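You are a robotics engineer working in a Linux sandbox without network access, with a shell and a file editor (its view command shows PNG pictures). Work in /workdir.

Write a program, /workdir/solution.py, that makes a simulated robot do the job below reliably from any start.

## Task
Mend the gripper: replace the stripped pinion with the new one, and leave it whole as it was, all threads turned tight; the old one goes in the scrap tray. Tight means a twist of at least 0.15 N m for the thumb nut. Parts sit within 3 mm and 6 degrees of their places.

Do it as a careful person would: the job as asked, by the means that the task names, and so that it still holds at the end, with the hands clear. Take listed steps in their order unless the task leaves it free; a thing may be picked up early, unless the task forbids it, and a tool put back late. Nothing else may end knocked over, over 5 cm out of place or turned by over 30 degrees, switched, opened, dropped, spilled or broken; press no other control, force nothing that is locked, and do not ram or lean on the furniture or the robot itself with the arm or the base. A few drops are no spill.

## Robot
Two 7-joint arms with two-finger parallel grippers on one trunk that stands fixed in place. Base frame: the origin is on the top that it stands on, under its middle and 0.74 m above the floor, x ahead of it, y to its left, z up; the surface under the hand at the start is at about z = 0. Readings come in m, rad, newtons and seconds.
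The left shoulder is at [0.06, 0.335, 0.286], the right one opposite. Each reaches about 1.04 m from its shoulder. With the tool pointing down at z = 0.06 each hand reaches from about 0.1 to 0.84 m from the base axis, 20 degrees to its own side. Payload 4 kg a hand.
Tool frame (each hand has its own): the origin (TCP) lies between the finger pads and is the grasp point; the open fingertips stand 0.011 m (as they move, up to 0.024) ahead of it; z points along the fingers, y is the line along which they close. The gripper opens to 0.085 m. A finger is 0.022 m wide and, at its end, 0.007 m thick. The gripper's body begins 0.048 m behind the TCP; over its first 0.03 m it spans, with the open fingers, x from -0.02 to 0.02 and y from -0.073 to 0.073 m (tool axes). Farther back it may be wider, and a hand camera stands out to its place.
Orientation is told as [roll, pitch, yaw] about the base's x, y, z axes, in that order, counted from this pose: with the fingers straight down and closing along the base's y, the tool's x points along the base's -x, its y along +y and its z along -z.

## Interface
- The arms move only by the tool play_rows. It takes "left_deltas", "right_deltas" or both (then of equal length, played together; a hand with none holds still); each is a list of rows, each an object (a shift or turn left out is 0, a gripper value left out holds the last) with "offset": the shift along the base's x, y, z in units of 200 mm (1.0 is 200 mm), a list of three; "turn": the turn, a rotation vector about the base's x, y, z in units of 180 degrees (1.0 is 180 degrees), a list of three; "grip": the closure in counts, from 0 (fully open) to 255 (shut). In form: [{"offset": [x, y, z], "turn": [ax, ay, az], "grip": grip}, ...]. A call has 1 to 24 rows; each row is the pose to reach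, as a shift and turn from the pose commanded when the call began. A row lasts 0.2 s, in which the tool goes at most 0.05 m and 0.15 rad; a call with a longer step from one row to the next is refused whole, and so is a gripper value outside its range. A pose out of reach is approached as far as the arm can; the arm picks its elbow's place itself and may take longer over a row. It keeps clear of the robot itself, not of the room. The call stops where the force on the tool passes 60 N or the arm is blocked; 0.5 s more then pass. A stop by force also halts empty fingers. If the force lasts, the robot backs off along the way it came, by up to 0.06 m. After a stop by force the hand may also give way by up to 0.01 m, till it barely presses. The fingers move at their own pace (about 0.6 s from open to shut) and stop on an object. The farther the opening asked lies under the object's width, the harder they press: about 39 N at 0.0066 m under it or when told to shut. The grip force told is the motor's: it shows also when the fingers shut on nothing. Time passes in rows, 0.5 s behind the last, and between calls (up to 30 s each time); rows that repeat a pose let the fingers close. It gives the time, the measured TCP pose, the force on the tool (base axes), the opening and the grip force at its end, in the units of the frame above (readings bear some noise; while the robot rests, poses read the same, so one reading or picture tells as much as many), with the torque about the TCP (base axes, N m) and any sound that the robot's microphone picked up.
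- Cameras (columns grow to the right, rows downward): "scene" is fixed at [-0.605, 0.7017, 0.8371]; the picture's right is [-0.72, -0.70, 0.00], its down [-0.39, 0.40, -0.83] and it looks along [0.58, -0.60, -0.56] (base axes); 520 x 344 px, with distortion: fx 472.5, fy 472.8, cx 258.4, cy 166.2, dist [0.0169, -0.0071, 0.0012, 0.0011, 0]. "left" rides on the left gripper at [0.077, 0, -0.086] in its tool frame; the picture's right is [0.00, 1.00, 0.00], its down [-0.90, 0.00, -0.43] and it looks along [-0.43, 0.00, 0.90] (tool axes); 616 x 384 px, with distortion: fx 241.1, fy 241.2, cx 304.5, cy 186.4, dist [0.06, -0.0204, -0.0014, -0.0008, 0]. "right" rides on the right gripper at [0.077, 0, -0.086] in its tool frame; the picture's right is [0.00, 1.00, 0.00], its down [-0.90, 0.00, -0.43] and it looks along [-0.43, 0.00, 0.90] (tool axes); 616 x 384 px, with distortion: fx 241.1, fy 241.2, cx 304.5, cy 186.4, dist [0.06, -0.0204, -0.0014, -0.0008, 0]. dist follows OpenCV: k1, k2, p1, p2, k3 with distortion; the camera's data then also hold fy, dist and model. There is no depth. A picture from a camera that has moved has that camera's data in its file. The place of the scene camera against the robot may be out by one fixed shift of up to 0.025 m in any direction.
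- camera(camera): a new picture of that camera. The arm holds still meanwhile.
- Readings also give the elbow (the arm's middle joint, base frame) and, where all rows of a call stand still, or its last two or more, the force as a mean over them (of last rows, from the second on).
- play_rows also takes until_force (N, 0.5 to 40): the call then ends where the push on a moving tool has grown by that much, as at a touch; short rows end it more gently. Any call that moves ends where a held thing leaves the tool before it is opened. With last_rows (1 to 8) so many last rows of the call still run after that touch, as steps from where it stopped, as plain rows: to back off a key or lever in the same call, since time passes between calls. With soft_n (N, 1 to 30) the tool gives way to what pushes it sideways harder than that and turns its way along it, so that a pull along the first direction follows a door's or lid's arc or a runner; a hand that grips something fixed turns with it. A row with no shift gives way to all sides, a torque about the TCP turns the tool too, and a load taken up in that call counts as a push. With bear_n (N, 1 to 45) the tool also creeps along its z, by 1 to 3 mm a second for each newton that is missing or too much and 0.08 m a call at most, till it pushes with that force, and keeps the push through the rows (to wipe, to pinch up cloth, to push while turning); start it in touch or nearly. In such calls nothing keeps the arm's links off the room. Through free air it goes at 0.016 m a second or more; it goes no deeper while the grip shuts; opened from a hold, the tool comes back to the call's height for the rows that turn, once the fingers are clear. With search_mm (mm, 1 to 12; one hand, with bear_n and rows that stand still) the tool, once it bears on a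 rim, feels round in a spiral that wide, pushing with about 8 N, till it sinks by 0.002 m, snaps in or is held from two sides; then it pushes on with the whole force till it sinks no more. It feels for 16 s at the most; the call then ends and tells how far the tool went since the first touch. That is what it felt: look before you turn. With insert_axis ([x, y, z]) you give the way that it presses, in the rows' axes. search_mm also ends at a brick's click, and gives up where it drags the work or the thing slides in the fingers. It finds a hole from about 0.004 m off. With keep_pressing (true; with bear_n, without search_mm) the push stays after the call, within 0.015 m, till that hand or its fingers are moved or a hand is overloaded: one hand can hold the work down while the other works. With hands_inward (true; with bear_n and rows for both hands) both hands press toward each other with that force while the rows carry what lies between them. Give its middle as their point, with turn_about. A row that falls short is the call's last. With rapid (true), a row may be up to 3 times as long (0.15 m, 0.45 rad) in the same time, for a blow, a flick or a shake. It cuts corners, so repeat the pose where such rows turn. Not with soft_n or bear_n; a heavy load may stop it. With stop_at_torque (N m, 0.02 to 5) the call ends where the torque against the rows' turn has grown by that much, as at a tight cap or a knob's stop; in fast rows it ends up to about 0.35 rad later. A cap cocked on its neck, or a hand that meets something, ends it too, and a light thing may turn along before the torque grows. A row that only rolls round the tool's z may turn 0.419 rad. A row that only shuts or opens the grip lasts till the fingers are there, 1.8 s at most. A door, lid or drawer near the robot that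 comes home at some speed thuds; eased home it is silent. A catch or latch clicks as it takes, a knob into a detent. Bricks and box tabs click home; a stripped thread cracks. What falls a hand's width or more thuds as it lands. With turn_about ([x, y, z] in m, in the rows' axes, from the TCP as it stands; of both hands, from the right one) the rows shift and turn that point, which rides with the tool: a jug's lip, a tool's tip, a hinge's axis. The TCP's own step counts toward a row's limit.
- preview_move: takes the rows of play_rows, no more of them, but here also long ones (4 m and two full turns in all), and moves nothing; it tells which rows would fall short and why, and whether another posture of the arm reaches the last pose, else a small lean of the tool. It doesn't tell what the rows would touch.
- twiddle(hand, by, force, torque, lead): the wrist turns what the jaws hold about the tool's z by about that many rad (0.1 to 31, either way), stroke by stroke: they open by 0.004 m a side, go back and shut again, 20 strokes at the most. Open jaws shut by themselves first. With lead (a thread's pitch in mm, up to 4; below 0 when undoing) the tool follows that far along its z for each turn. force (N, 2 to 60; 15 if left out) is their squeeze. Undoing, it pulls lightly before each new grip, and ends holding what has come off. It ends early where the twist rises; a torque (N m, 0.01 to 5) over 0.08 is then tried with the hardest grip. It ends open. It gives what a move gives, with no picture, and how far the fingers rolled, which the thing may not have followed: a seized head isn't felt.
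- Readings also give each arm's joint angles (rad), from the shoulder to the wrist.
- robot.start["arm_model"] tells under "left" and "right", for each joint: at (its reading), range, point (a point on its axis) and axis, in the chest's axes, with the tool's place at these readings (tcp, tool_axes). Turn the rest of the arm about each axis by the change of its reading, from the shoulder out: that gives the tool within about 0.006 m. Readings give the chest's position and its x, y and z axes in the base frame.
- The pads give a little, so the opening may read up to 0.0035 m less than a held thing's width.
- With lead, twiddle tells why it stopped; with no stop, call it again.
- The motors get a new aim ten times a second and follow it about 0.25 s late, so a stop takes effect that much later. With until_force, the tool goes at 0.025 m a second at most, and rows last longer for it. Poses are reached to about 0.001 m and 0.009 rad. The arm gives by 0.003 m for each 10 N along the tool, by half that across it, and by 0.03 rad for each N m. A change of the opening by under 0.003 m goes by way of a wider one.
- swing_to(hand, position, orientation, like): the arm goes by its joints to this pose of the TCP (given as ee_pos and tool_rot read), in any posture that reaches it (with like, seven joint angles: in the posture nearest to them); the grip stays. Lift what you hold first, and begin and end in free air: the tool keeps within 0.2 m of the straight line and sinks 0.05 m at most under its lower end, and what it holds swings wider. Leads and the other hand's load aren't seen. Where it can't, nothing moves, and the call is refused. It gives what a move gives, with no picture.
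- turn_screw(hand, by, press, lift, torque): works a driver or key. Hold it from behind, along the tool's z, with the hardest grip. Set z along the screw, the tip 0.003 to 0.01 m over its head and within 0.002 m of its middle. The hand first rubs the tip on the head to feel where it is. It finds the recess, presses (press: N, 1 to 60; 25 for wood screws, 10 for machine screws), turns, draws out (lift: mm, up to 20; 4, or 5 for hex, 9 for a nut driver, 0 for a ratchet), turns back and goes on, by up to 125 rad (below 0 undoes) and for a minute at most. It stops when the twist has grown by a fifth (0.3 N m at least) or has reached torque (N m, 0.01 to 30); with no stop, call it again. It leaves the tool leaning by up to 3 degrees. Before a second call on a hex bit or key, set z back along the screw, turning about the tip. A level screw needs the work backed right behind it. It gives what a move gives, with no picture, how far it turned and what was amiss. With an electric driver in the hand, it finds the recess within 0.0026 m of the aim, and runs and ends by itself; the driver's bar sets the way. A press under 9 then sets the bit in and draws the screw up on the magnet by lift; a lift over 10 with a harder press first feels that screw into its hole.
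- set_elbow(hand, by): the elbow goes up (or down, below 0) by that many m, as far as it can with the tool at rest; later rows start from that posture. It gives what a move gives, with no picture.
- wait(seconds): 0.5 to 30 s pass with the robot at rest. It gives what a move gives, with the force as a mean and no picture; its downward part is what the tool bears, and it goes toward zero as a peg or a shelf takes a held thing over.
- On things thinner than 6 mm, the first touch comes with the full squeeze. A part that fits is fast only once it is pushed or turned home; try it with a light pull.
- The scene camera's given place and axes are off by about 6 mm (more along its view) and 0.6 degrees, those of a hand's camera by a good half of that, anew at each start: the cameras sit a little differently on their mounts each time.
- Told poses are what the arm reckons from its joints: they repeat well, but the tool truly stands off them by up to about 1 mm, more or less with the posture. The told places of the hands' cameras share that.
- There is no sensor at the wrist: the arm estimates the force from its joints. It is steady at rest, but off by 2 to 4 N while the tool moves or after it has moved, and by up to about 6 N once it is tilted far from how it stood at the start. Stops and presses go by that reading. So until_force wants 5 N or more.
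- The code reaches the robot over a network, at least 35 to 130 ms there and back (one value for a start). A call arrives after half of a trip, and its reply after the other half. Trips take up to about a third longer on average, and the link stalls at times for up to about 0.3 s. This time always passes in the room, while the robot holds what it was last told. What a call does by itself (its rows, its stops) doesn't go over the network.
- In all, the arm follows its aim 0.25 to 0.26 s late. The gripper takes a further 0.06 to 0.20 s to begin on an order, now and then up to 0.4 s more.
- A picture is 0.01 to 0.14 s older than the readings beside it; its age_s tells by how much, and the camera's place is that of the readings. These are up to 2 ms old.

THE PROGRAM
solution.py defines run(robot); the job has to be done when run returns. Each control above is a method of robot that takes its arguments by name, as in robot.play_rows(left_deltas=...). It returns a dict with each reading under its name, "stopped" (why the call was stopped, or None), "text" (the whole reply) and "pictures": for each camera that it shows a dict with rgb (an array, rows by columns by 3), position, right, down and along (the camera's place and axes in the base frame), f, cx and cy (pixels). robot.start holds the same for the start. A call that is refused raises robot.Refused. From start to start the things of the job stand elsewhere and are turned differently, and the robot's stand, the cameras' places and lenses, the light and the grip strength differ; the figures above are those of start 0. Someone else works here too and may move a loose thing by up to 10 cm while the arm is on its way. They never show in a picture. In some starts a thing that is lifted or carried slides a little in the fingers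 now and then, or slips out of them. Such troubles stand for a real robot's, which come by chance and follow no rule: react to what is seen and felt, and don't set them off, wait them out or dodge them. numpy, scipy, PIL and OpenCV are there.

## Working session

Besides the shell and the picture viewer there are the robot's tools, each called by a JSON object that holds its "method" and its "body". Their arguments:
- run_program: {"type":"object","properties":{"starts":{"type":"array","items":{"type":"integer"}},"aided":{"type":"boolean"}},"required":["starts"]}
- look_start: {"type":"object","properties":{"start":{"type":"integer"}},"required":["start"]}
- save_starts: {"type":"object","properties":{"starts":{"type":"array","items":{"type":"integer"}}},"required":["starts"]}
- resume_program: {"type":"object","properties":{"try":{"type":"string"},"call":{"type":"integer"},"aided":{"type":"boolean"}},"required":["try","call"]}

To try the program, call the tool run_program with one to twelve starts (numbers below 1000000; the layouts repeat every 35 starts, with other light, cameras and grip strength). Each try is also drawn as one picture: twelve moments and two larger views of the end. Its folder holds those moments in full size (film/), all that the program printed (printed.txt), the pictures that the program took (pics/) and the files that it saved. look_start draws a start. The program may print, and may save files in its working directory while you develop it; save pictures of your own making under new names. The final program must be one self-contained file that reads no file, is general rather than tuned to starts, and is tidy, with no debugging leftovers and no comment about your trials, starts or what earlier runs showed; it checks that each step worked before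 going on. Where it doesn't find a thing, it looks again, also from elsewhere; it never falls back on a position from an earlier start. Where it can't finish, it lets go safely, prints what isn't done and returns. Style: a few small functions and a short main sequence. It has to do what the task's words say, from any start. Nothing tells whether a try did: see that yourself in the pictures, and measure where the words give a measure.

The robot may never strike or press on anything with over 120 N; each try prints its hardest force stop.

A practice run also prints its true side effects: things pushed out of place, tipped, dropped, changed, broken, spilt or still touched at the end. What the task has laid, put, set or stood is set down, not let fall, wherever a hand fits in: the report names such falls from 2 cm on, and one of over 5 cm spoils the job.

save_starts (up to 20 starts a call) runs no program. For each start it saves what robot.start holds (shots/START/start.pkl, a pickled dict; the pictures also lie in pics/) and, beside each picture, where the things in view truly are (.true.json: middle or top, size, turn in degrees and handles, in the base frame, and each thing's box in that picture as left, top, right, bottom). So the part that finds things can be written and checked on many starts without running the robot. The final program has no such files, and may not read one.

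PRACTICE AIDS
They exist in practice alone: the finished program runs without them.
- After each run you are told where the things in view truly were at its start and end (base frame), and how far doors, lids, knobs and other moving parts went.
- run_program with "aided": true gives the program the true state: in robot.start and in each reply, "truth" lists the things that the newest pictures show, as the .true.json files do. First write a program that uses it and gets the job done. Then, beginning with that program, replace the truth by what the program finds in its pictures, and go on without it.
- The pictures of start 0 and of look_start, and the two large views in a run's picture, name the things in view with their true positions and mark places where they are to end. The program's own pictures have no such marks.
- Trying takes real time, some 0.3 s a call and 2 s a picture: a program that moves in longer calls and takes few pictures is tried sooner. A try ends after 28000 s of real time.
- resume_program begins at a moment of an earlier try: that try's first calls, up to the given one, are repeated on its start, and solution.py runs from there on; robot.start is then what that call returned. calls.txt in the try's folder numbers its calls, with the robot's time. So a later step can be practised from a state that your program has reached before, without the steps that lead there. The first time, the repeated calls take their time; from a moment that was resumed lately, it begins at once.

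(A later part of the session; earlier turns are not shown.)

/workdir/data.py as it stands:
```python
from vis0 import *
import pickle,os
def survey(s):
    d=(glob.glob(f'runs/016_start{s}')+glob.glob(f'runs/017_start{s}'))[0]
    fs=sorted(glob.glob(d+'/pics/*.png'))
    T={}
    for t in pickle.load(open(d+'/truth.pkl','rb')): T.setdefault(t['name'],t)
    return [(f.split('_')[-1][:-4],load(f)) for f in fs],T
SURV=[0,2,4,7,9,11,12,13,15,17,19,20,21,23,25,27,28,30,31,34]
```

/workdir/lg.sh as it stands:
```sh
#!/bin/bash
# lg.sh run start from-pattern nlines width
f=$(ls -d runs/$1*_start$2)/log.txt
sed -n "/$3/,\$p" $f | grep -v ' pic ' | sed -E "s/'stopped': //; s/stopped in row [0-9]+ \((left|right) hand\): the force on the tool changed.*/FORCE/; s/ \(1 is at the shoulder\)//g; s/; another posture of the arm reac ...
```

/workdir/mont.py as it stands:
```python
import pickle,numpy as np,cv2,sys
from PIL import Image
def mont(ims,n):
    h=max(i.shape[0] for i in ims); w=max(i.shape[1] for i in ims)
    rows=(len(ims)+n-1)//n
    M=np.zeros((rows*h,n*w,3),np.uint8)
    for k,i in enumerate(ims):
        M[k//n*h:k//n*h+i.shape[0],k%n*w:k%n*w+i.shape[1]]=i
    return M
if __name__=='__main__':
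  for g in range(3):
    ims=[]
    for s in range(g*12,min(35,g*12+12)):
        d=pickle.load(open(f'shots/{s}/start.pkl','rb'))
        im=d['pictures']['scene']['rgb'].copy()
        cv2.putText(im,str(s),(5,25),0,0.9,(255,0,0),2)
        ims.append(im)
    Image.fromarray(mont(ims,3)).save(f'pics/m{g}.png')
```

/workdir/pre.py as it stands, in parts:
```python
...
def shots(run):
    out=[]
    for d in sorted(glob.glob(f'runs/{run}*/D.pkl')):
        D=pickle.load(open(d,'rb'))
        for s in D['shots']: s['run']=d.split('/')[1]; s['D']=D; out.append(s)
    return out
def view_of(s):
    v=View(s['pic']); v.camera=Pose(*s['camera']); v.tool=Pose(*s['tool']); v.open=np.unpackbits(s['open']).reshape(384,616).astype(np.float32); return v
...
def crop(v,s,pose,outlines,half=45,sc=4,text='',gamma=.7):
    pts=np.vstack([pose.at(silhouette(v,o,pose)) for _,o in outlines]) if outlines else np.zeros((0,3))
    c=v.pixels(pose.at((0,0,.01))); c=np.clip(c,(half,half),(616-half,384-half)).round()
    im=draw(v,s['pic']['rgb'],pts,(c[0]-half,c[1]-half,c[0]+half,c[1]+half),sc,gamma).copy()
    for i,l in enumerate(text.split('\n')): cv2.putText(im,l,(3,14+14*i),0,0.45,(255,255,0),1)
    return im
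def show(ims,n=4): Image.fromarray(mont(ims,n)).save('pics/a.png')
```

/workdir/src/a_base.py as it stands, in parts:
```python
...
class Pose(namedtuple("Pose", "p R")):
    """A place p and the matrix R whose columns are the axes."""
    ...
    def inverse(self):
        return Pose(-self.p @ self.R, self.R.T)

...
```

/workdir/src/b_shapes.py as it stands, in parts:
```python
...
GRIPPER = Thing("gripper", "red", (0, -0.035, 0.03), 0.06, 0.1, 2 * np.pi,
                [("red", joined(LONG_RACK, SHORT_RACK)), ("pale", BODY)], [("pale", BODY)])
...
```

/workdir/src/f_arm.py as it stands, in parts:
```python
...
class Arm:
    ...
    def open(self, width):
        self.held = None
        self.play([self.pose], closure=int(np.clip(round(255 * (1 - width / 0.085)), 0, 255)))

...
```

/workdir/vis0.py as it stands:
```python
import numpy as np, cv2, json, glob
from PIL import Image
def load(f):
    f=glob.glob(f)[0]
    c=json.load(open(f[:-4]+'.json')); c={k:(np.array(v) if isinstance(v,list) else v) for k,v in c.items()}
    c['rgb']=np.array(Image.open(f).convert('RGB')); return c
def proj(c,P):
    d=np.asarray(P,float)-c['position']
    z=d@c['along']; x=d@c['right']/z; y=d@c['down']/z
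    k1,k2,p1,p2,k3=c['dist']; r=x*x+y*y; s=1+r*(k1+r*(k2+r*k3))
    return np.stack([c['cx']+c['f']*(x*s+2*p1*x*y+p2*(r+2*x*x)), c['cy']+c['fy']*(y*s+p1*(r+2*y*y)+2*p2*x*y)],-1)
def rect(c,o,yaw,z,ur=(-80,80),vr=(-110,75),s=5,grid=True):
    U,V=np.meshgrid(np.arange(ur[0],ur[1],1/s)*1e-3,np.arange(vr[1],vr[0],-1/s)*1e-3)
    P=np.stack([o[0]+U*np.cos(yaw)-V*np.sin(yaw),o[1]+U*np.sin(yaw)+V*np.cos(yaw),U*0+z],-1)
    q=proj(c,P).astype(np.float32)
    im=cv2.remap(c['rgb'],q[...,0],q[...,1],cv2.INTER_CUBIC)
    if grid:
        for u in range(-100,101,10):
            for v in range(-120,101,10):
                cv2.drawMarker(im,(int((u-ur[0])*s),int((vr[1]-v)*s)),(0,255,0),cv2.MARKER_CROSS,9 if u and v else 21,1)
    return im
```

{"method": "resume_program", "body": {"try": "021_start7", "call": 270, "aided": true}}

```text
start 7: the program ran to its end; ended at 907 s after 34 calls; force stops 0; side effects: gr cover is still touched; gr nut0 is still touched; picture: runs/022_start7/film.png
truly, at the start (base frame, m): gripper body middle [0.163, 0.151, 0.025], turned 76.0 degrees; short rack finger middle [0.227, 0.155, 0.025], turned 76.0 degrees; long rack finger middle [0.198, 0.122, 0.025], turned 76.0 degrees; window cover middle [0.169, 0.149, 0.036], turned 76.0 degrees; thumb nut middle [0.163, 0.123, 0.047], turned 76.0 degrees; thumb nut middle [0.176, 0.176, 0.047], turned 76.0 degrees; stripped pinion middle [0.169, 0.149, 0.032], turned 76.0 degrees; scrap tray top [0.243, -0.083, 0.004], turned 61.0 degrees; scrap tray middle [0.243, -0.083, 0.015], turned 61.0 degrees
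truly, at the end (base frame, m): gripper body middle [0.161, 0.152, 0.025], turned 76.0 degrees; short rack finger middle [0.225, 0.156, 0.025], turned 75.0 degrees; long rack finger middle [0.196, 0.124, 0.025], turned 76.0 degrees; new pinion middle [0.167, 0.151, 0.032], turned 135.0 degrees; window cover middle [0.168, 0.151, 0.035], turned 76.0 degrees; thumb nut middle [0.16, 0.125, 0.047], turned 104.0 degrees; thumb nut middle [0.236, 0.269, 0.007], turned 64.0 degrees; stripped pinion middle [0.244, -0.082, 0.016], turned 60.0 degrees; scrap tray top [0.243, -0.083, 0.004], turned 61.0 degrees; scrap tray middle [0.243, -0.083, 0.015], turned 61.0 degrees; leaflet middle [-0.146, 0.273, 0.133], turned 91.0 degrees
```

```bash
cd /workdir && cut -c1-420 runs/022_start7/log.txt | sed -E 's/short ra.*window c[^t]*//; s/stripped.*//; s/thumb nu.0.236.*//'; ./lg.sh 021 3 'screw on the first' 40 | grep -v preview | cut -c1-150;  grep ' pic ' runs/021_start3/log.txt | tail -12 | cut -c1-60
```

```text
  #1 pic right gripper [0.161, 0.151, 0.025] y76 thumb nu[0.161, 0.123, 0.047] y-131 
  #2 t880.8 twidd r {'by': 3.0, 'force': 8, 'lead': 1, 'torque': 0.05} p[0.1606, 0.1238, 0.0681] r[-0.004, 0.002, -1.035] w0.0365 F[-0.3, 1.0, 0.8] Mz-0.11 q7 0.059 {'stopped': 'the twist at the wrist rose to the torque asked for', 'fingers rolled': 1.466, 'strokes': 2}
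  #3 pic right gripper [0.161, 0.151, 0.025] y76 thumb nu[0.161, 0.124, 0.047] y134 
  #4 t882.0 play_ r  p[0.1606, 0.1238, 0.0681] r[-0.004, 0.002, -1.035] w0.0232 F[-0.4, 1.0, 0.8] Mz-0.15 q7 0.059 
  #5 pic right gripper [0.161, 0.151, 0.025] y76 thumb nu[0.161, 0.124, 0.047] y134 
  #6 t883.7 play_ r {'bear_n': 20, 'keep_pressing': True} p[0.1605, 0.1239, 0.068] r[-0.002, 0.0, -1.035] w0.0232 F[-0.6, -5.6, 20.7] Mz-0.08 q7 0.056 
  #7 t885.3 play_ r {'bear_n': 20, 'keep_pressing': True} p[0.1604, 0.124, 0.0678] r[0.002, -0.002, -1.091] w0.0232 F[-0.9, -5.2, 20.7] Mz0.05 q7 0.005 
  #8 pic right gripper [0.161, 0.151, 0.025] y76 thumb nu[0.161, 0.124, 0.047] y131 
  #9 t887.0 play_ r {'bear_n': 20, 'keep_pressing': True} p[0.1603, 0.1243, 0.0676] r[0.003, -0.002, -1.149] w0.0232 F[-1.3, -5.6, 18.8] Mz0.01 q7 -0.042 
  #10 pic right gripper [0.161, 0.152, 0.025] y76 thumb nu[0.161, 0.124, 0.047] y129 
  #11 t888.7 play_ r {'bear_n': 20, 'keep_pressing': True} p[0.1603, 0.1245, 0.0674] r[0.002, -0.004, -1.206] w0.0232 F[-1.0, -4.9, 18.7] Mz-0.2 q7 -0.087 
  #12 pic right gripper [0.161, 0.152, 0.025] y76 thumb nu[0.161, 0.124, 0.047] y126 
  #13 t890.3 play_ r {'bear_n': 20, 'keep_pressing': True} p[0.1604, 0.1245, 0.0671] r[0.002, 0.005, -1.269] w0.0232 F[-1.8, -3.6, 19.3] Mz-0.07 q7 -0.141 
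  #14 pic right gripper [0.161, 0.152, 0.025] y76 thumb nu[0.161, 0.124, 0.047] y123 
  #15 t892.0 play_ r {'bear_n': 20, 'keep_pressing': True} p[0.1604, 0.1247, 0.0667] r[0.002, 0.002, -1.33] w0.0232 F[-1.5, -4.6, 20.0] Mz-0.01 q7 -0.19 
  #16 pic right gripper [0.161, 0.152, 0.025] y76 thumb nu[0.161, 0.124, 0.047] y120 
  #17 t893.7 play_ r {'bear_n': 20, 'keep_pressing': True} p[0.1605, 0.1247, 0.0665] r[-0.002, 0.003, -1.385] w0.0232 F[-2.0, -4.0, 18.8] Mz0.04 q7 -0.234 
  #18 pic right gripper [0.161, 0.152, 0.025] y76 thumb nu[0.161, 0.124, 0.047] y117 
  #19 t895.4 play_ r {'bear_n': 20, 'keep_pressing': True} p[0.1606, 0.1248, 0.0664] r[-0.003, 0.007, -1.445] w0.0232 F[-1.8, -3.6, 17.4] Mz0.02 q7 -0.281 
  #20 pic right gripper [0.161, 0.152, 0.025] y76 thumb nu[0.161, 0.124, 0.047] y114 
  #21 t897.1 play_ r {'bear_n': 20, 'keep_pressing': True} p[0.1604, 0.125, 0.0662] r[-0.002, 0.007, -1.508] w0.0232 F[-0.9, -3.9, 21.1] Mz0.12 q7 -0.333 
  #22 pic right gripper [0.161, 0.152, 0.025] y76 thumb nu[0.161, 0.124, 0.047] y111 
  #23 t898.8 play_ r {'bear_n': 20, 'keep_pressing': True} p[0.1603, 0.1252, 0.0657] r[0.002, 0.005, -1.567] w0.0235 F[-1.0, -4.3, 21.5] Mz0.1 q7 -0.386 
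  #24 pic right gripper [0.161, 0.152, 0.025] y76 thumb nu[0.161, 0.124, 0.047] y109 
  #25 t900.4 play_ r {'bear_n': 20, 'keep_pressing': True} p[0.1607, 0.125, 0.0652] r[0.0, 0.01, -1.627] w0.0235 F[-1.1, -3.4, 19.0] Mz0.12 q7 -0.436 
  #26 pic right gripper [0.161, 0.152, 0.025] y76 thumb nu[0.161, 0.124, 0.047] y106 
  #27 t902.1 play_ r {'bear_n': 20, 'keep_pressing': True} p[0.1604, 0.1255, 0.0644] r[0.004, 0.009, -1.689] w0.0235 F[-0.5, -2.8, 19.8] Mz0.08 q7 -0.489 
  #28 pic right gripper [0.161, 0.152, 0.025] y76 thumb nu[0.161, 0.124, 0.047] y105 
  #29 t903.8 play_ r {'bear_n': 20, 'keep_pressing': True} p[0.1605, 0.1258, 0.0639] r[0.0, 0.002, -1.74] w0.0235 F[0.1, -3.5, 21.7] Mz0.34 q7 -0.522 
  #30 pic right gripper [0.161, 0.152, 0.025] y76 thumb nu[0.161, 0.124, 0.047] y105 
  #31 t905.5 play_ r {'bear_n': 20, 'keep_pressing': True} p[0.1605, 0.1256, 0.0639] r[0.0, 0.003, -1.799] w0.024 F[1.1, -4.1, 21.3] Mz0.18 q7 -0.571 
  #32 pic right gripper [0.161, 0.152, 0.025] y76 thumb nu[0.161, 0.125, 0.047] y104 
  #33 t907.1 play_ r {'bear_n': 20, 'keep_pressing': True} p[0.1605, 0.1254, 0.0639] r[0.0, 0.003, -1.859] w0.024 F[1.4, -3.2, 18.4] Mz0.3 q7 -0.618 
  #34 pic right gripper [0.161, 0.152, 0.025] y76 thumb nu[0.16, 0.125, 0.047] y104 
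==== screw on the first thumb nut t=606.1 cpu=20 fitter=left
  #218 t607.1 l  p[.3465,.308,.1152] r[.0,.004,-2.007] w.0524 F[-.9,.9,1.8] Mz.11 q7 -.997 
     spot gripper [.3612 .338  .    ] -> [.3614 .338  .    ] -115.2
  #220 t608.6 l  p[.3469,.3084,.1152] r[.0,.002,-2.007] w.0424 F[.0,.4,1.2] Mz.13 q7 -.991 
  #222 t61.4 l  p[.4445,.4278,.1075] r[.002,-.007,-2.018] w.0424 F[.3,.6,1.1] Mz.02 q7 -.611 
     spot first thumb nut [.444 .428 .   ] -> [.4437 .4278 .    ] -115.7
  #224 t611.6 l  p[.4436,.4278,.0732] r[-.002,-.002,-2.017] w.0424 F[-.7,2.2,.6] Mz.1 q7 -.579 
     spot first thumb nut [.4437 .4278 .    ] -> None
  #226 t613.8 l  p[.4437,.4277,.1082] r[.0,.002,-2.017] w.0424 F[-1.1,1.1,-.9] Mz.03 q7 -.62 
  #227 t614.7 l  p[.4438,.4275,.108] r[-.003,.0,-2.018] w.0424 F[-1.3,1.6,-.7] Mz.07 q7 -.621 
  #229 t615.9 l  p[.3847,.4095,.1078] r[.003,.0,-2.095] w.0424 F[.4,.8,1.3] Mz-.01 q7 -.56 
     spot first thumb nut [.3849 .4095 .    ] -> [.4436 .4282 .    ] .0
  #231 t617.4 l  p[.3851,.4095,.108] r[.002,-.002,-2.095] w.0424 F[1.7,1.1,1.8] Mz-.02 q7 -.562 
  #233 t618.5 l  p[.444,.4283,.1085] r[.0,-.003,-2.094] w.0424 F[-.8,.9,1.3] Mz.06 q7 -.553 
     spot first thumb nut [.4436 .4282 .    ] -> [.4438 .4278 .    ] .0
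  #235 t619.8 l  p[.4435,.4276,.0727] r[.0,-.001,-2.094] w.0424 F[-.1,-.5,1.7] Mz.18 q7 -.518 
     spot first thumb nut [.4438 .4278 .    ] -> [.4932 .4236 .    ] .0
  #237 t621.2 l  p[.4435,.428,.1086] r[.003,.0,-2.095] w.0424 F[-.1,.4,-.1] Mz-.02 q7 -.55 
  #238 t622.1 l  p[.4437,.4276,.1086] r[.001,-.002,-2.095] w.0424 F[-.6,.1,.1] Mz.02 q7 -.553 
  #240 t624.7 l  p[.4936,.4231,.1082] r[-.002,-.004,3.138] w.0424 F[.2,.1,-.2] Mz.0 q7 .248 
     spot first thumb nut [.4932 .4236 .    ] -> [.5092 .4215 .    ] .0
  #242 t626.1 l  p[.5097,.4216,.0731] r[-.002,-.004,3.14] w.0424 F[.0,.1,-.4] Mz.06 q7 .239 
     spot first thumb nut [.5092 .4215 .    ] -> [.5089 .4211 .    ] .0
  #244 t627.3 l  p[.509,.4205,.0579] r[.0,.003,3.14] w.0424 F[.5,1.0,-.1] Mz.09 q7 .244 
  #245 t629.2 l {'until_force': 6} p[.5088,.4209,.0284] r[.002,.003,3.141] w.0424 F[.8,2.2,.8] Mz.03 q7 .248 
  #246 t63.4 l  p[.5086,.4208,.0281] r[.002,.003,3.14] w.0237 F[.9,1.6,.9] Mz.03 q7 .248 
  #247 t631.7 l  p[.5086,.4208,.0885] r[.002,.003,3.14] w.0237 F[.4,.0,-.3] Mz.0 q7 .241 
  #250 t635.1 l  p[.3729,.3623,.0879] r[.0,.002,-1.639] w.0237 F[-.1,.3,.5] Mz.01 q7 -1.005 
     spot gripper [.3614 .338  .    ] -> [.3605 .3349 .    ] -115.1
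  #252 t638.1 wait r {'seconds': 2} p[.2554,-.1346,.4202] r[-.002,.0,-2.34] w.0295 F[-1.4,.6,.8] Mz.06 q7 .03 
end 638.1 cpu 23.940958945
  #212 pic left gripper [0.369, 0.336, 0.025] y-115 short ra
  #219 pic left gripper [0.369, 0.336, 0.025] y-115 short ra
  #223 pic left gripper [0.369, 0.336, 0.025] y-115 short ra
  #225 pic left gripper [0.369, 0.336, 0.025] y-115 short ra
  #230 pic left gripper [0.369, 0.336, 0.025] y-115 short ra
  #234 pic left gripper [0.369, 0.336, 0.025] y-115 short ra
  #236 pic left gripper [0.369, 0.336, 0.025] y-115 short ra
  #241 pic left gripper [0.369, 0.336, 0.025] y-115 short ra
  #243 pic left gripper [0.369, 0.336, 0.025] y-115 short ra
  #248 pic left gripper [0.369, 0.336, 0.025] y-115 short ra
  #251 pic left gripper [0.369, 0.336, 0.025] y-115 short ra
  #253 pic left gripper [0.369, 0.336, 0.025] y-115 short ra
```

```bash
cd /workdir && cat > t.py <<'EOF'
from pre import *
ims=[]
for s in shots('021'):
    if 'spot' in s and s['spot'][0]=='gripper' and s['held']:
        name,g,p=s['spot']; g=Pose(*g); p=Pose(*p); print(s['run'],s['n'],s['held'][0],(g.inverse()@p).p*1000,np.degrees(p.yaw-g.yaw).round(2))
        if s['run']=='021_start3' and s['n']==251:
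            v=view_of(s); s['pic']['rgb']=(s['pic']['rgb']*(.5+.5*v.open[...,None])).astype(np.uint8)
            ims+=[crop(v,s,P,GRIPPER.fine,half=120,sc=3) for P in (g,p)]
show(ims,2)
EOF
python3 t.py
```

```text
021_start1 181 new pinion [-0.41  0.07  0.  ] 0.26
021_start1 206 cover [-0.25 -0.03  0.  ] -0.06
021_start13 195 new pinion [-0.3   0.28  0.  ] -0.32
021_start13 218 cover [ 0.19 -0.32  0.  ] -0.03
021_start2 181 new pinion [0.54 0.01 0.  ] 0.05
021_start2 204 cover [0.08 0.18 0.  ] 0.13
021_start3 187 new pinion [0.3  0.08 0.  ] -0.21
021_start3 210 cover [0.07 0.12 0.  ] -0.05
021_start3 251 first thumb nut [3.21 0.52 0.  ] 0.08
021_start7 187 new pinion [-0.36  0.26  0.  ] -0.12
021_start7 210 cover [-0.38  0.27  0.  ] -0.3
021_start7 233 first thumb nut [-0.32 -0.58  0.  ] -0.01
```

View /workdir/pics/a.png

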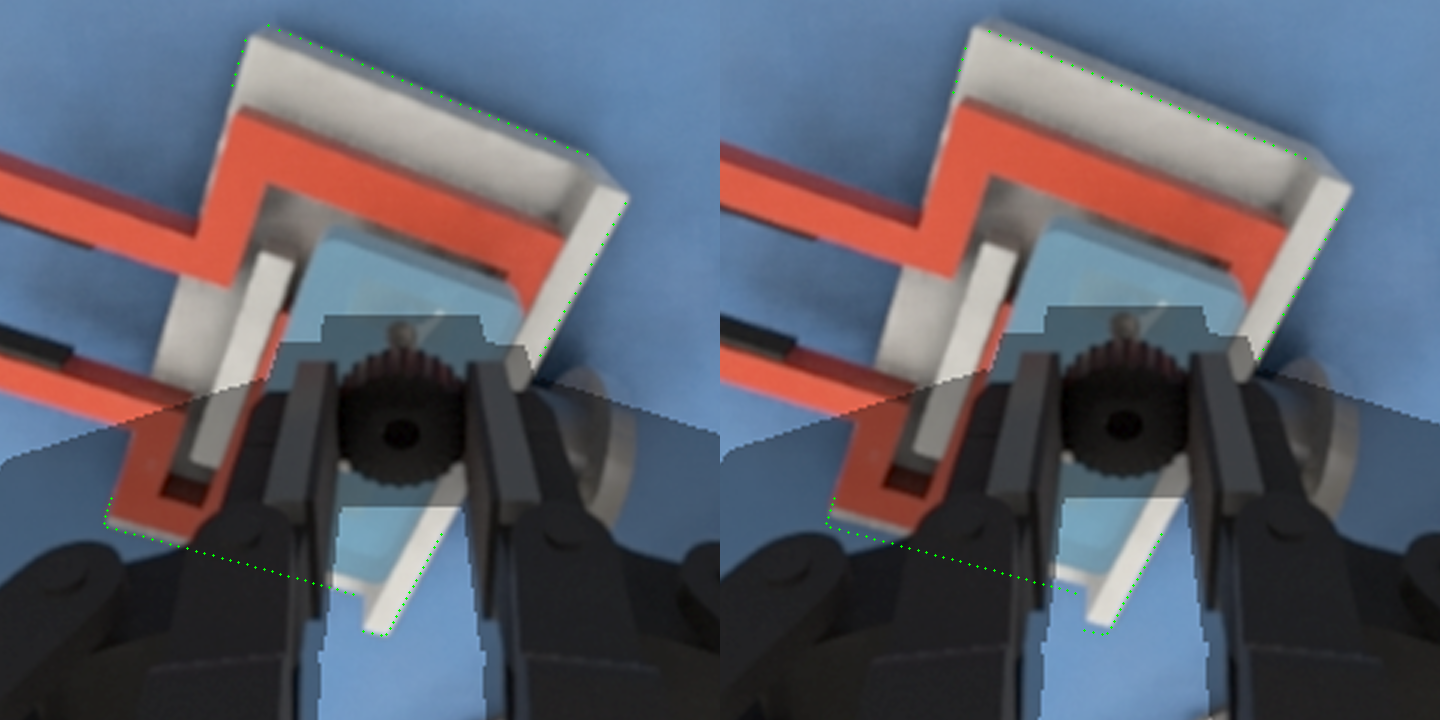

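```bash
cd /workdir && ls && wc -l src/* && cat build.sh && cat src/a_base.py src/b_shapes.py
```

```text
__pycache__
ba.py
build.sh
data.py
e1.py
e10.py
e11.py
e12.py
e13.py
e2.py
e3.py
e4.py
e5.py
e6.py
e7.py
e8.py
e9.py
kin.py
lg.sh
lib0.py
mont.py
pics
pre.py
runs
shots
solution.py
src
start0
sv.py
t.py
tab.py
v.py
vis0.py
x1.py
   82 src/a_base.py
   93 src/b_shapes.py
  196 src/c_vision.py
  116 src/d_room.py
  110 src/e_kin.py
  188 src/f_arm.py
  124 src/g_plan.py
  136 src/h_bench.py
  167 src/i_job.py
   65 src/z_debug.py
 1277 total
#!/bin/bash
cd /workdir
if [ "$1" = final ]; then cat src/[a-y]_*.py | grep -v '^ *note(' > solution.py; else cat src/[a-z]_*.py > solution.py; fi
python3 -m py_compile solution.py && python3 -m pyflakes solution.py 2>/dev/null; wc -l solution.py
"""Replace the stripped pinion of a small rack-and-pinion gripper with the new one.

Lengths are in metres and angles in radians, in the robot's base frame unless said otherwise.
"""
import copy
from collections import namedtuple

import cv2
import numpy as np
from scipy.spatial.transform import Rotation

X, Y, Z = np.eye(3)
TOOL_DOWN = np.diag([-1.0, 1.0, -1.0])


class Setback(Exception):
    """A step did not work out."""


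class Dropped(Setback):
    def __init__(self, thing):
        super().__init__(f"the {thing.name} slipped out of the fingers")
        self.thing = thing


class Pose(namedtuple("Pose", "p R")):
    """A place p and the matrix R whose columns are the axes."""

    def __matmul__(self, other):
        return Pose(self.at(other.p), self.R @ other.R)

    def at(self, local):
        return self.p + np.asarray(local) @ self.R.T

    def inverse(self):
        return Pose(-self.p @ self.R, self.R.T)

    def shifted(self, by):
        return Pose(self.p + by, self.R)

    def turned(self, by):
        return Pose(self.p, spin(by) @ self.R)

    def nudged(self, step):
        return self.shifted(step[:3]).turned(step[3:])

    def towards(self, other, share):
        return self.nudged(share * self.step_to(other))

    def step_to(self, other):
        return np.r_[other.p - self.p, Rotation.from_matrix(other.R @ self.R.T).as_rotvec()]

    @property
    def yaw(self):
        return np.arctan2(self.R[1, 0] - self.R[0, 1], self.R[0, 0] + self.R[1, 1])


def spin(vector):
    return Rotation.from_rotvec(vector).as_matrix()


def upright(p, yaw=0.0):
    return Pose(np.array(p, float), spin(yaw * Z))


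def length(vectors):
    return np.linalg.norm(vectors, axis=-1)


def unit(vectors):
    return vectors / (length(vectors)[..., None] + 1e-12)


def wrapped(angle, period=2 * np.pi):
    return (angle + period / 2) % period - period / 2


def fingertip(opening):
    """How far the fingertips stand ahead of the TCP."""
    return np.sqrt(0.0571 ** 2 - (opening / 2 - 0.0049) ** 2) - 0.0333


# ------------------------------------------------------------------ outlines of the things

# Points along an outline: on the upper and the lower rim of its wall, with the wall's normal.
Outline = namedtuple("Outline", "upper lower normal")


def joined(*outlines):
    return Outline(*map(np.concatenate, zip(*outlines)))


def wall(corners, low, high, gap=2.5):
    """The outline along corners (mm), which run anticlockwise round the material."""
    pieces = []
    for a, b in zip(corners, corners[1:]):
        a, b = np.r_[a, 0.0], np.r_[b, 0.0]
        count = max(1, round(length(b - a) / gap))
        points = a + (np.arange(count)[:, None] + 0.5) / count * (b - a)
        normals = np.tile(unit(np.cross(b - a, Z)), (count, 1))
        pieces.append(Outline((points + high * Z) / 1000, (points + low * Z) / 1000, normals))
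    return joined(*pieces)


def box(x, y, low, high, gap=2.5):
    return wall([(-x, -y), (x, -y), (x, y), (-x, y), (-x, -y)], low, high, gap)


def ring(radius, low, high, count=36):
    """The outline of a cylinder (mm); that of a hole if the radius is negative."""
    angles = np.arange(count) * 2 * np.pi / count
    normals = np.c_[np.cos(angles), np.sin(angles), np.zeros(count)]
    return Outline((radius * normals + high * Z) / 1000, (radius * normals + low * Z) / 1000, normals)


def teeth():
    flanks = []
    for k in range(12):
        corners = np.array([(13.5, -2.0), (17.3, -0.7), (17.3, 0.7), (13.5, 2.0)])
        flanks.append(wall(list(corners @ spin(k * np.pi / 6 * Z)[:2, :2].T), 10, 10, gap=2))
    return joined(*flanks)


def pads(opening):
    """The edges of the finger pads that the hand's camera sees against the background."""
    tip, near, far, pieces = fingertip(opening) + 0.0006, 0.0087, -0.0107, []
    for side in (-1, 1):
        inner, outer = side * opening / 2, side * (opening / 2 + 0.0082)
        for a, b, normal, count in (
                ((near, inner + side * 0.0025, tip), (near, outer - side * 0.001, tip), Z, 14),
                ((near - 0.004, inner, tip), (far + 0.004, inner, tip), -side * Y, 14),
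                ((far, inner, tip - 0.004), (far, inner, tip - 0.033), -side * Y, 24),
                ((near, outer, tip - 0.001), (near, outer, tip - 0.006), side * Y, 8)):
            points = np.linspace(a, b, count)
            pieces.append(Outline(points, points, np.tile(normal, (count, 1))))
    return joined(*pieces)


# The gripper's frame lies on the table under the axle; its racks slide along x and point to -y.
BODY = joined(wall([(-69.9, 25), (-69.9, -49.85), (-58, -49.85)], 0, 20),
              wall([(58, -49.85), (69.9, -49.85), (69.9, 25)], 0, 20),
              wall([(69.9, 26), (69.9, 33.95), (28, 33.95)], 0, 31.3),
              wall([(-28, 33.95), (-69.9, 33.95), (-69.9, 26)], 0, 31.3))
LONG_RACK = wall([(-55, 25), (-55, -48), (-27, -48), (-27, -97), (-17, -97), (-17, -38), (-44.5, -38),
                  (-44.5, 18)], 20, 30, gap=4)
SHORT_RACK = wall([(44.5, -26), (44.5, -38), (17, -38), (17, -97), (27, -97), (27, -48), (55, -48),
                   (55, -18)], 20, 30, gap=4)

# A part is gripped across `width`, with the fingertips `tips` over its underside and opened to
# `opening` beforehand; it fits in a box of half-lengths size[0], size[1] and of height size[2].
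Grip = namedtuple("Grip", "width tips opening size")
# A thing shows as a patch of `colour` of radius `patch` about its point `heart`, lies within
# `radius`, looks the same after a turn by `period`, and has a rough and a fine set of outlines.
# A part also has a grip and a seat in the gripper.
Thing = namedtuple("Thing", "name colour heart patch radius period rough fine grip seat", defaults=(None, None))
GRIPPER = Thing("gripper", "red", (0, -0.035, 0.03), 0.06, 0.1, 2 * np.pi,
                [("red", joined(LONG_RACK, SHORT_RACK)), ("pale", BODY)], [("pale", BODY)])
TRAY = Thing("scrap tray", "yellow", (0, 0, 0.015), 0.045, 0.085, np.pi,
             [("yellow", box(64, 49, 0, 30, gap=6))], [("yellow", box(64, 49, 0, 30, gap=6))])
COVER = Thing("cover", "teal", (0, 0, 0.009), 0.022, 0.05, np.pi,
              [("teal", box(43, 23, 0, 9))], [("teal", box(43, 23, 0, 9, gap=1.5))],
              Grip(0.0456, 0.0022, 0.062, (0.043, 0.023, 0.009)), (0, 0, 0.031))
NUTS = [Thing(name, "dark", (0, 0, 0.008), 0.011, 0.017, 0.0, [("dark", ring(12, 0, 14))],
              [("dark", ring(11.7, 14, 14)), ("grey", ring(-2.4, 14, 14, 24))],
              Grip(0.0238, 0.0048, 0.042, (0.012, 0.012, 0.014)), (x, 0, 0.04))
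        for name, x in (("first thumb nut", -0.027), ("second thumb nut", 0.027))]
OLD_PINION, NEW_PINION = (
    Thing(name, colour, (0, 0, 0.012), 0.014, 0.022, period, [(colour, ring(15, 2, 14))],
          [("pale", rim), ("pale", ring(-2.9, 24, 24))],
          Grip(0.0181, 0.012, 0.04, (0.0175, 0.0175, 0.024)), (0, 0, 0.02))
    for name, colour, period, rim in (("old pinion", "tan", 0.0, ring(8.9, 24, 24)),
                                      ("new pinion", "pale", np.pi / 6, teeth())))
THINGS = {thing.name: thing for thing in (GRIPPER, TRAY, COVER, *NUTS, OLD_PINION, NEW_PINION)}
```

```bash
cd /workdir && cat src/c_vision.py src/d_room.py
```

```text
# ------------------------------------------------------------------ pictures

# Colours once a picture is balanced on the table's blue, and the mixes of red, green and blue
# in which each kind of thing stands out from what lies round it.
COLOURS = {"table": (0.42, 0.655, 0.945), "pale": (1.0, 1.0, 1.0), "red": (0.95, 0.3, 0.23),
           "teal": (0.45, 0.66, 0.8), "yellow": (1.1, 0.88, 0.16), "tan": (0.75, 0.6, 0.33)}
MIXES = {"pale": (1.8, 0, -0.8), "red": (1.3, -1.3, 0), "teal": (0, 9.0, -6.24), "yellow": (0, 1, -1),
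         "tan": (1.2, 0, -1.2), "dark": (-0.6, -0.6, -0.6), "grey": (4, 0, -1.8)}


class View:
    """A picture with its camera, whose pose may be in `doubt` by so many metres."""

    def __init__(self, picture, doubt=0.0):
        axes = np.column_stack([picture[k] for k in ("right", "down", "along")])
        self.told = Pose(np.array(picture["position"], float), Rotation.from_matrix(axes).as_matrix())
        self.camera, self.doubt = self.told, doubt
        self.focal = np.array([picture["f"], picture["fy"]])
        self.centre = np.array([picture["cx"], picture["cy"]])
        self.dist = picture["dist"]
        rgb = np.asarray(picture["rgb"], np.float32)
        blue = rgb[(rgb[..., 2] > 1.5 * rgb[..., 0] + 10) & (rgb[..., 2] > 1.2 * rgb[..., 1])]
        table = np.median(blue, axis=0) if len(blue) > 1500 else np.array([77, 119, 168])
        self.rgb = (rgb * COLOURS["table"] / table).astype(np.float32)
        self.open = np.ones(rgb.shape[:2], np.float32)
        self.labels = self._labels()

    def _labels(self):
        rgb = cv2.GaussianBlur(self.rgb, (0, 0), 0.8)
        total = rgb.sum(2, keepdims=True) + 1e-3
        apart = [length(rgb / total - np.array(c) / sum(c)) for c in COLOURS.values()]
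        return np.where(total[..., 0] < 0.7, len(COLOURS), np.argmin(apart, axis=0))

    def mask(self, colour):
        return (self.labels == [*COLOURS, "dark"].index(colour)).astype(np.float32)

    def mix(self, colour):
        return self.rgb @ np.float32(MIXES[colour])

    def pixels(self, points):
        local = (points - self.camera.p) @ self.camera.R
        flat = np.clip(local[..., :2] / np.maximum(local[..., 2:], 1e-3), -1.6, 1.6)
        x, y = flat[..., 0], flat[..., 1]
        k1, k2, p1, p2, k3 = self.dist
        r = x * x + y * y
        scale = 1 + r * (k1 + r * (k2 + r * k3))
        bent = np.stack([x * scale + 2 * p1 * x * y + p2 * (r + 2 * x * x),
                         y * scale + 2 * p2 * x * y + p1 * (r + 2 * y * y)], -1)
        return self.centre + self.focal * bent

    def read(self, image, points):
        """The image's values where a two-dimensional array of points shows."""
        return cv2.remap(image, self.pixels(points).astype(np.float32), None, cv2.INTER_LINEAR)

    def hide(self, points):
        """Leave out the part of the picture that a convex body with these corners covers."""
        cv2.fillConvexPoly(self.open, cv2.convexHull(np.int32(self.pixels(points).round())), 0)

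    def pixel_size(self, point):
        return length(point - self.camera.p) / self.focal[0]


def silhouette(view, outline, pose):
    """Of each wall the rim that bounds the thing in this view."""
    facing = np.sum((pose.inverse().at(view.camera.p) - outline.upper) * outline.normal, axis=1) > 0
    return np.where(facing[:, None], outline.lower, outline.upper)


def edge_steps(view, image, outline, pose, reach):
    """A function that gives, for steps away from the pose, how the image drops across each edge."""
    points, normals = silhouette(view, outline, pose) @ pose.R.T, outline.normal @ pose.R.T
    shown = view.read(view.open, (pose.p + points)[None])[0] > 0.99
    points, normals = points[shown], normals[shown] * reach
    image = cv2.GaussianBlur(image, (0, 0), max(0.7, 0.5 * reach / view.pixel_size(pose.p)))

    def drops(steps):
        if len(points) == 0:
            return np.zeros((len(steps), 0))
        turns, places = spin(steps[:, 3:]).transpose(0, 2, 1), pose.p + steps[:, None, :3]
        inner, outer = (view.read(image, places + (points + side * normals) @ turns) for side in (-1, 1))
        return inner - outer
    return drops


def climb(score, spread, first=160, count=160, rounds=9):
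    """The step of highest score, by drawing ever closer samples round the best ones."""
    random = np.random.default_rng(0)
    tries = random.uniform(-1, 1, (first, len(spread))) * spread
    mean = tries[np.argmax(score(tries))]
    scatter = np.diag(spread) * (20 / first) ** (1 / np.count_nonzero(spread))
    for _ in range(rounds):
        tries = mean + random.standard_normal((count, len(scatter))) @ scatter
        best = tries[np.argsort(-score(tries))[:count // 8]]
        mean, scatter = best.mean(0), (best - mean) / np.sqrt(len(best))
    return mean


def fit(view, outlines, pose, spread, reaches=(2.5, 1.4, 0.8)):
    """Pull coloured outlines onto the picture's edges.

    `spread` bounds the shifts and turns to try, and `reaches` are in pixels. Gives the pose and
    the share of the outlines that found an edge.
    """
    spread, first = np.array(spread, float), 2500
    lever = np.mean(length(joined(*[outline for _, outline in outlines]).upper[:, :2]))
    for reach in np.array(reaches) * view.pixel_size(pose.p):
        edges = [edge_steps(view, view.mix(colour), outline, pose, reach) for colour, outline in outlines]

        def drops(steps):
            return np.hstack([edge(steps) for edge in edges])
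        step = climb(lambda steps: drops(steps).sum(1), spread, first)
        pose = pose.nudged(step)
        spread, first = np.minimum(spread, reach / np.repeat([1, lever], 3)), 160
    found = drops(step[None])[0] > 0.12
    return pose, found.sum() / max(len(found), 0.3 * sum(len(o.upper) for _, o in outlines))


def on_table(shift, turn):
    """The spread of poses of a thing that stands on the table."""
    return (shift, shift, 0, 0, 0, turn)


CELL = 0.004
GROUND = np.dstack([*np.meshgrid(np.arange(-0.5, 0.9, CELL), np.arange(-0.9, 0.9, CELL)), np.zeros((450, 350))])


def from_above(view, colour, height=0.0):
    """Where a level plane shows the colour, cell by cell."""
    return view.read(view.mask(colour) * view.open, GROUND + height * Z)


def average(image, inner, outer):
    """The mean of a map over a ring round each cell."""
    span = np.arange(-int(outer / CELL), int(outer / CELL) + 1) * CELL
    away = np.hypot(*np.meshgrid(span, span))
    kernel = ((away >= inner) & (away <= outer)).astype(np.float32)
    return cv2.filter2D(image, -1, kernel / kernel.sum())


def patches(view, thing, allowed, most=3):
    """The places that look most like the thing, with their strength."""
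    colour, table = (from_above(view, c, thing.heart[2]) for c in (thing.colour, "table"))
    rim = thing.radius + 0.003, thing.radius + 0.015
    heat = (average(colour, 0, thing.patch) - average(colour, *rim)) * (0.2 + average(table, *rim)) * allowed
    for _ in range(most):
        place, strength = GROUND.reshape(-1, 3)[heat.argmax()], heat.max()
        if strength < 0.08:
            return
        yield place, strength
        heat[length(GROUND - place) < thing.radius] = 0


def sightings(views, thing, allowed):
    """Poses at which the pictures show the thing, the most convincing first."""
    found = []
    for view in views:
        for place, strength in patches(view, thing, allowed):
            turns = np.arange(0, thing.period, 0.8) if thing.period > 1 else [0.0]
            starts = [upright(place, yaw) @ upright((0, -thing.heart[1], 0)) for yaw in turns]
            spread = on_table(0.4 * thing.patch, 0.45 * (thing.period > 1))
            reach = max(1.5, 0.003 / view.pixel_size(place))
            pose, share = max((fit(view, thing.rough, start, spread, (reach,)) for start in starts),
                              key=lambda result: result[1])
            if share > 0.6:
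                found.append((share * strength / (view.pixel_size(place) + view.doubt), pose))
    support = [sum(w for w, other in found if length(other.p - pose.p) < 0.035) + weight for weight, pose in found]
    return [found[k][1] for k in np.argsort(support)[::-1]]


def top_shows(view, thing, pose):
    """How much of the top of a part at this pose has the part's colour in the picture."""
    points = pose.at(ring(360 * thing.grip.width, 0, 1000 * thing.grip.size[2]).upper)[None]
    shown = view.read(view.open, points)
    return np.sum(shown * view.read(view.mask(thing.colour), points)) / max(shown.sum(), 9)


def pin_down(view, thing, pose):
    """The exact pose of a thing that stands about there, or None if the picture does not show it."""
    turn = min(thing.period / 2, 0.1 if thing.period > 1 else 1)
    pose, share = fit(view, thing.fine, pose, on_table(0.005, turn))
    if share > (0.55 if thing in NUTS else 0.7) and (not thing.grip or top_shows(view, thing, pose) > 0.4):
        return pose
    return None


def spot(view, thing, guess, allowed):
    """The thing's pose in a close picture, where it was thought to be or not far from there."""
    pose = pin_down(view, thing, guess)
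    if pose is None:
        others = sightings([view], thing, allowed * (length(GROUND - guess.p) < 0.2))
        pose = next(filter(None, (pin_down(view, thing, other) for other in others)), None)
    if pose and thing.period:
        pose = upright(pose.p, guess.yaw + wrapped(pose.yaw - guess.yaw, thing.period))
    return pose


# ------------------------------------------------------------------ the room

# Opposite corners of blocks that cover the gripper and the tray.
BLOCKS = {GRIPPER.name: [((-0.07, -0.05, -1), (0.07, 0.034, 0.031)), ((-0.043, -0.023, 0), (0.043, 0.023, 0.054)),
                         ((-0.027, -0.097, -1), (0.027, 0, 0.03)), ((-0.025, 0, -1), (0.025, 0.063, 0.05))],
          TRAY.name: [((-0.065, -0.05, -1), (0.065, 0.05, 0.03))]}


def column_gap(points, x, y, radius, top):
    out, up = length(points[..., :2] - (x, y)) - radius, points[..., 2] - top
    return np.hypot(np.maximum(out, 0), np.maximum(up, 0)) + np.minimum(np.maximum(out, up), 0)


def block_gap(points, low, high):
    out = np.maximum(low - points, points - high)
    return length(np.maximum(out, 0)) + np.minimum(out.max(-1), 0)


def robot_gaps(points):
    """Distances to the robot's mast and to the bases of its arms."""
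    mast = np.minimum.reduce([column_gap(points, 0, 0, 0.025, 1.2), column_gap(points, 0, 0, 0.047, 0.1),
                              block_gap(points, (-0.11, -0.035, 0.09), (0.07, 0.035, 0.135))])
    return [mast] + [column_gap(points, 0.06, y, 0.048, 0.335) for y in (-0.33, 0.33)]


def find_leaflet(views, free, work):
    """The leaflet's pose: a sheet with red drawings that faces the work and leans back from it."""
    face = np.array([(x, -0.0965 + 0.51 * z, z) for x in np.linspace(-0.195, 0.195, 7) for z in (0.012, 0.1, 0.2)])
    under = np.array([(x, y, 0) for x in np.linspace(-0.2, 0.2, 9) for y in (-0.085, -0.03)])
    around = np.array([(x, -0.11, 0) for x in np.linspace(-0.2, 0.2, 12)]
                      + [(x, y, 0) for x in (-0.225, 0.225) for y in (-0.09, -0.06, -0.03)])
    free = cv2.GaussianBlur(free.astype(np.float32), (0, 0), 1.5)
    maps = [(view, view.open * view.mask("pale"), view.open * cv2.GaussianBlur(view.mask("red"), (0, 0), 12))
            for view in views]

    def score(poses):
        turns = spin(poses[:, 2:] * Z).transpose(0, 2, 1)
        sheet, *ground = (poses[:, None] * (1, 1, 0) + points @ turns for points in (face, under, around))
        seen, pale, red = np.sum([[view.read(image, sheet).mean(1) for image in (view.open, *images)]
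                                  for view, *images in maps], axis=0) + [[0.3], [0], [0]]
        inside, outside = (cv2.remap(free, np.float32((g - GROUND[0, 0])[..., :2] / CELL), None,
                                     cv2.INTER_LINEAR).mean(1) for g in ground)
        facing = np.sum((poses * (1, 1, 0) - work) * turns[:, 1], axis=1) > 0
        return facing * pale / seen * np.minimum(red / seen / 0.04, 1) * (outside - 3 * inside)

    slope = np.dstack(np.gradient(cv2.GaussianBlur(free, (0, 0), 4))[::-1])
    rim = np.abs(free - 0.5) < 0.15
    back = -unit(slope[rim])
    poses = np.c_[GROUND[rim][:, :2] + 0.0965 * back, np.arctan2(-back[:, 0], back[:, 1])]
    poses = np.array([start + climb(lambda steps: score(start + steps), np.array([0.06, 0.06, 0.2]), 400)
                      for start in poses[np.argsort(-score(poses))[:240:20]]])
    best = poses[score(poses).argmax()]
    return upright([*best[:2], 0], best[2]) if score(poses).max() > 0.03 else None


class Room:
    """Where the table is free, what stands on it, and the wall behind it."""

    def __init__(self):
        self.free = np.zeros(GROUND.shape[:2], bool)
        self.leaflet = self.wall = None
        self.places, self.refused = {}, []

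    def learn(self, views):
        for view in views:
            if not view.doubt:
                table = (from_above(view, "table") > 0.5).astype(np.uint8)
                self.free |= cv2.morphologyEx(table, cv2.MORPH_OPEN, np.ones((5, 5))) > 0
        if GRIPPER.name in self.places and not self.leaflet:
            self.leaflet = find_leaflet(views, self.free, self.places[GRIPPER.name].p)
        if self.leaflet:
            table = GROUND[cv2.erode(self.free.astype(np.uint8), np.ones((11, 11))) > 0]
            backs = [spin(turn * Z) @ self.leaflet.R[:, 1] for turn in np.arange(-0.45, 0.45, 0.02)]
            back = min(backs, key=lambda way: np.ptp(table @ way))
            self.wall = back, max((table @ back).max() + 0.05, self.leaflet.p @ back + 0.12)

    def gaps(self, points):
        """Distances to everything tall."""
        gaps = robot_gaps(points)
        if self.leaflet:
            local = self.leaflet.inverse().at(points)
            slope = (local - (0, -0.0965, 0)) @ (0, -0.891, 0.454)
            gaps.append(np.maximum(block_gap(local, (-0.22, -0.1, -1), (0.22, 0.1, 0.27)), slope - 0.005))
            gaps.append(self.wall[1] - points @ self.wall[0])
        return gaps

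    def low_gaps(self, points):
        """Distances to the table, the gripper and the tray."""
        gaps = [points[..., 2]]
        for name, blocks in BLOCKS.items():
            if name in self.places:
                local = self.places[name].inverse().at(points)
                gaps.append(np.minimum.reduce([block_gap(local, *block) for block in blocks]))
        return gaps

    def clutter_gaps(self, points, skip):
        """Distances to all that is known to stand on the table, but for the part named."""
        gaps = [*self.gaps(points), *self.low_gaps(points)[1:]]
        for name, pose in self.places.items():
            if name != skip and THINGS[name].grip:
                size = np.array(THINGS[name].grip.size)
                gaps.append(block_gap(pose.inverse().at(points), -size, size))
        return np.minimum.reduce(gaps)

    def room_at(self, skip):
        """For each cell, how far it is to anything that stands on the table or to the table's edge."""
        room = cv2.distanceTransform(self.free.astype(np.uint8), cv2.DIST_L2, 5) * CELL
        return np.minimum.reduce([room, *self.gaps(GROUND + 0.04 * Z), self.clutter_gaps(GROUND, skip)])

    def possible(self, thing):
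        """The cells at which the thing may stand."""
        if thing.grip:
            return self.clutter_gaps(GROUND + 0.005 * Z, thing.name) > 0.006
        return np.minimum.reduce(self.gaps(GROUND + 0.015 * Z)) > 0.02
```

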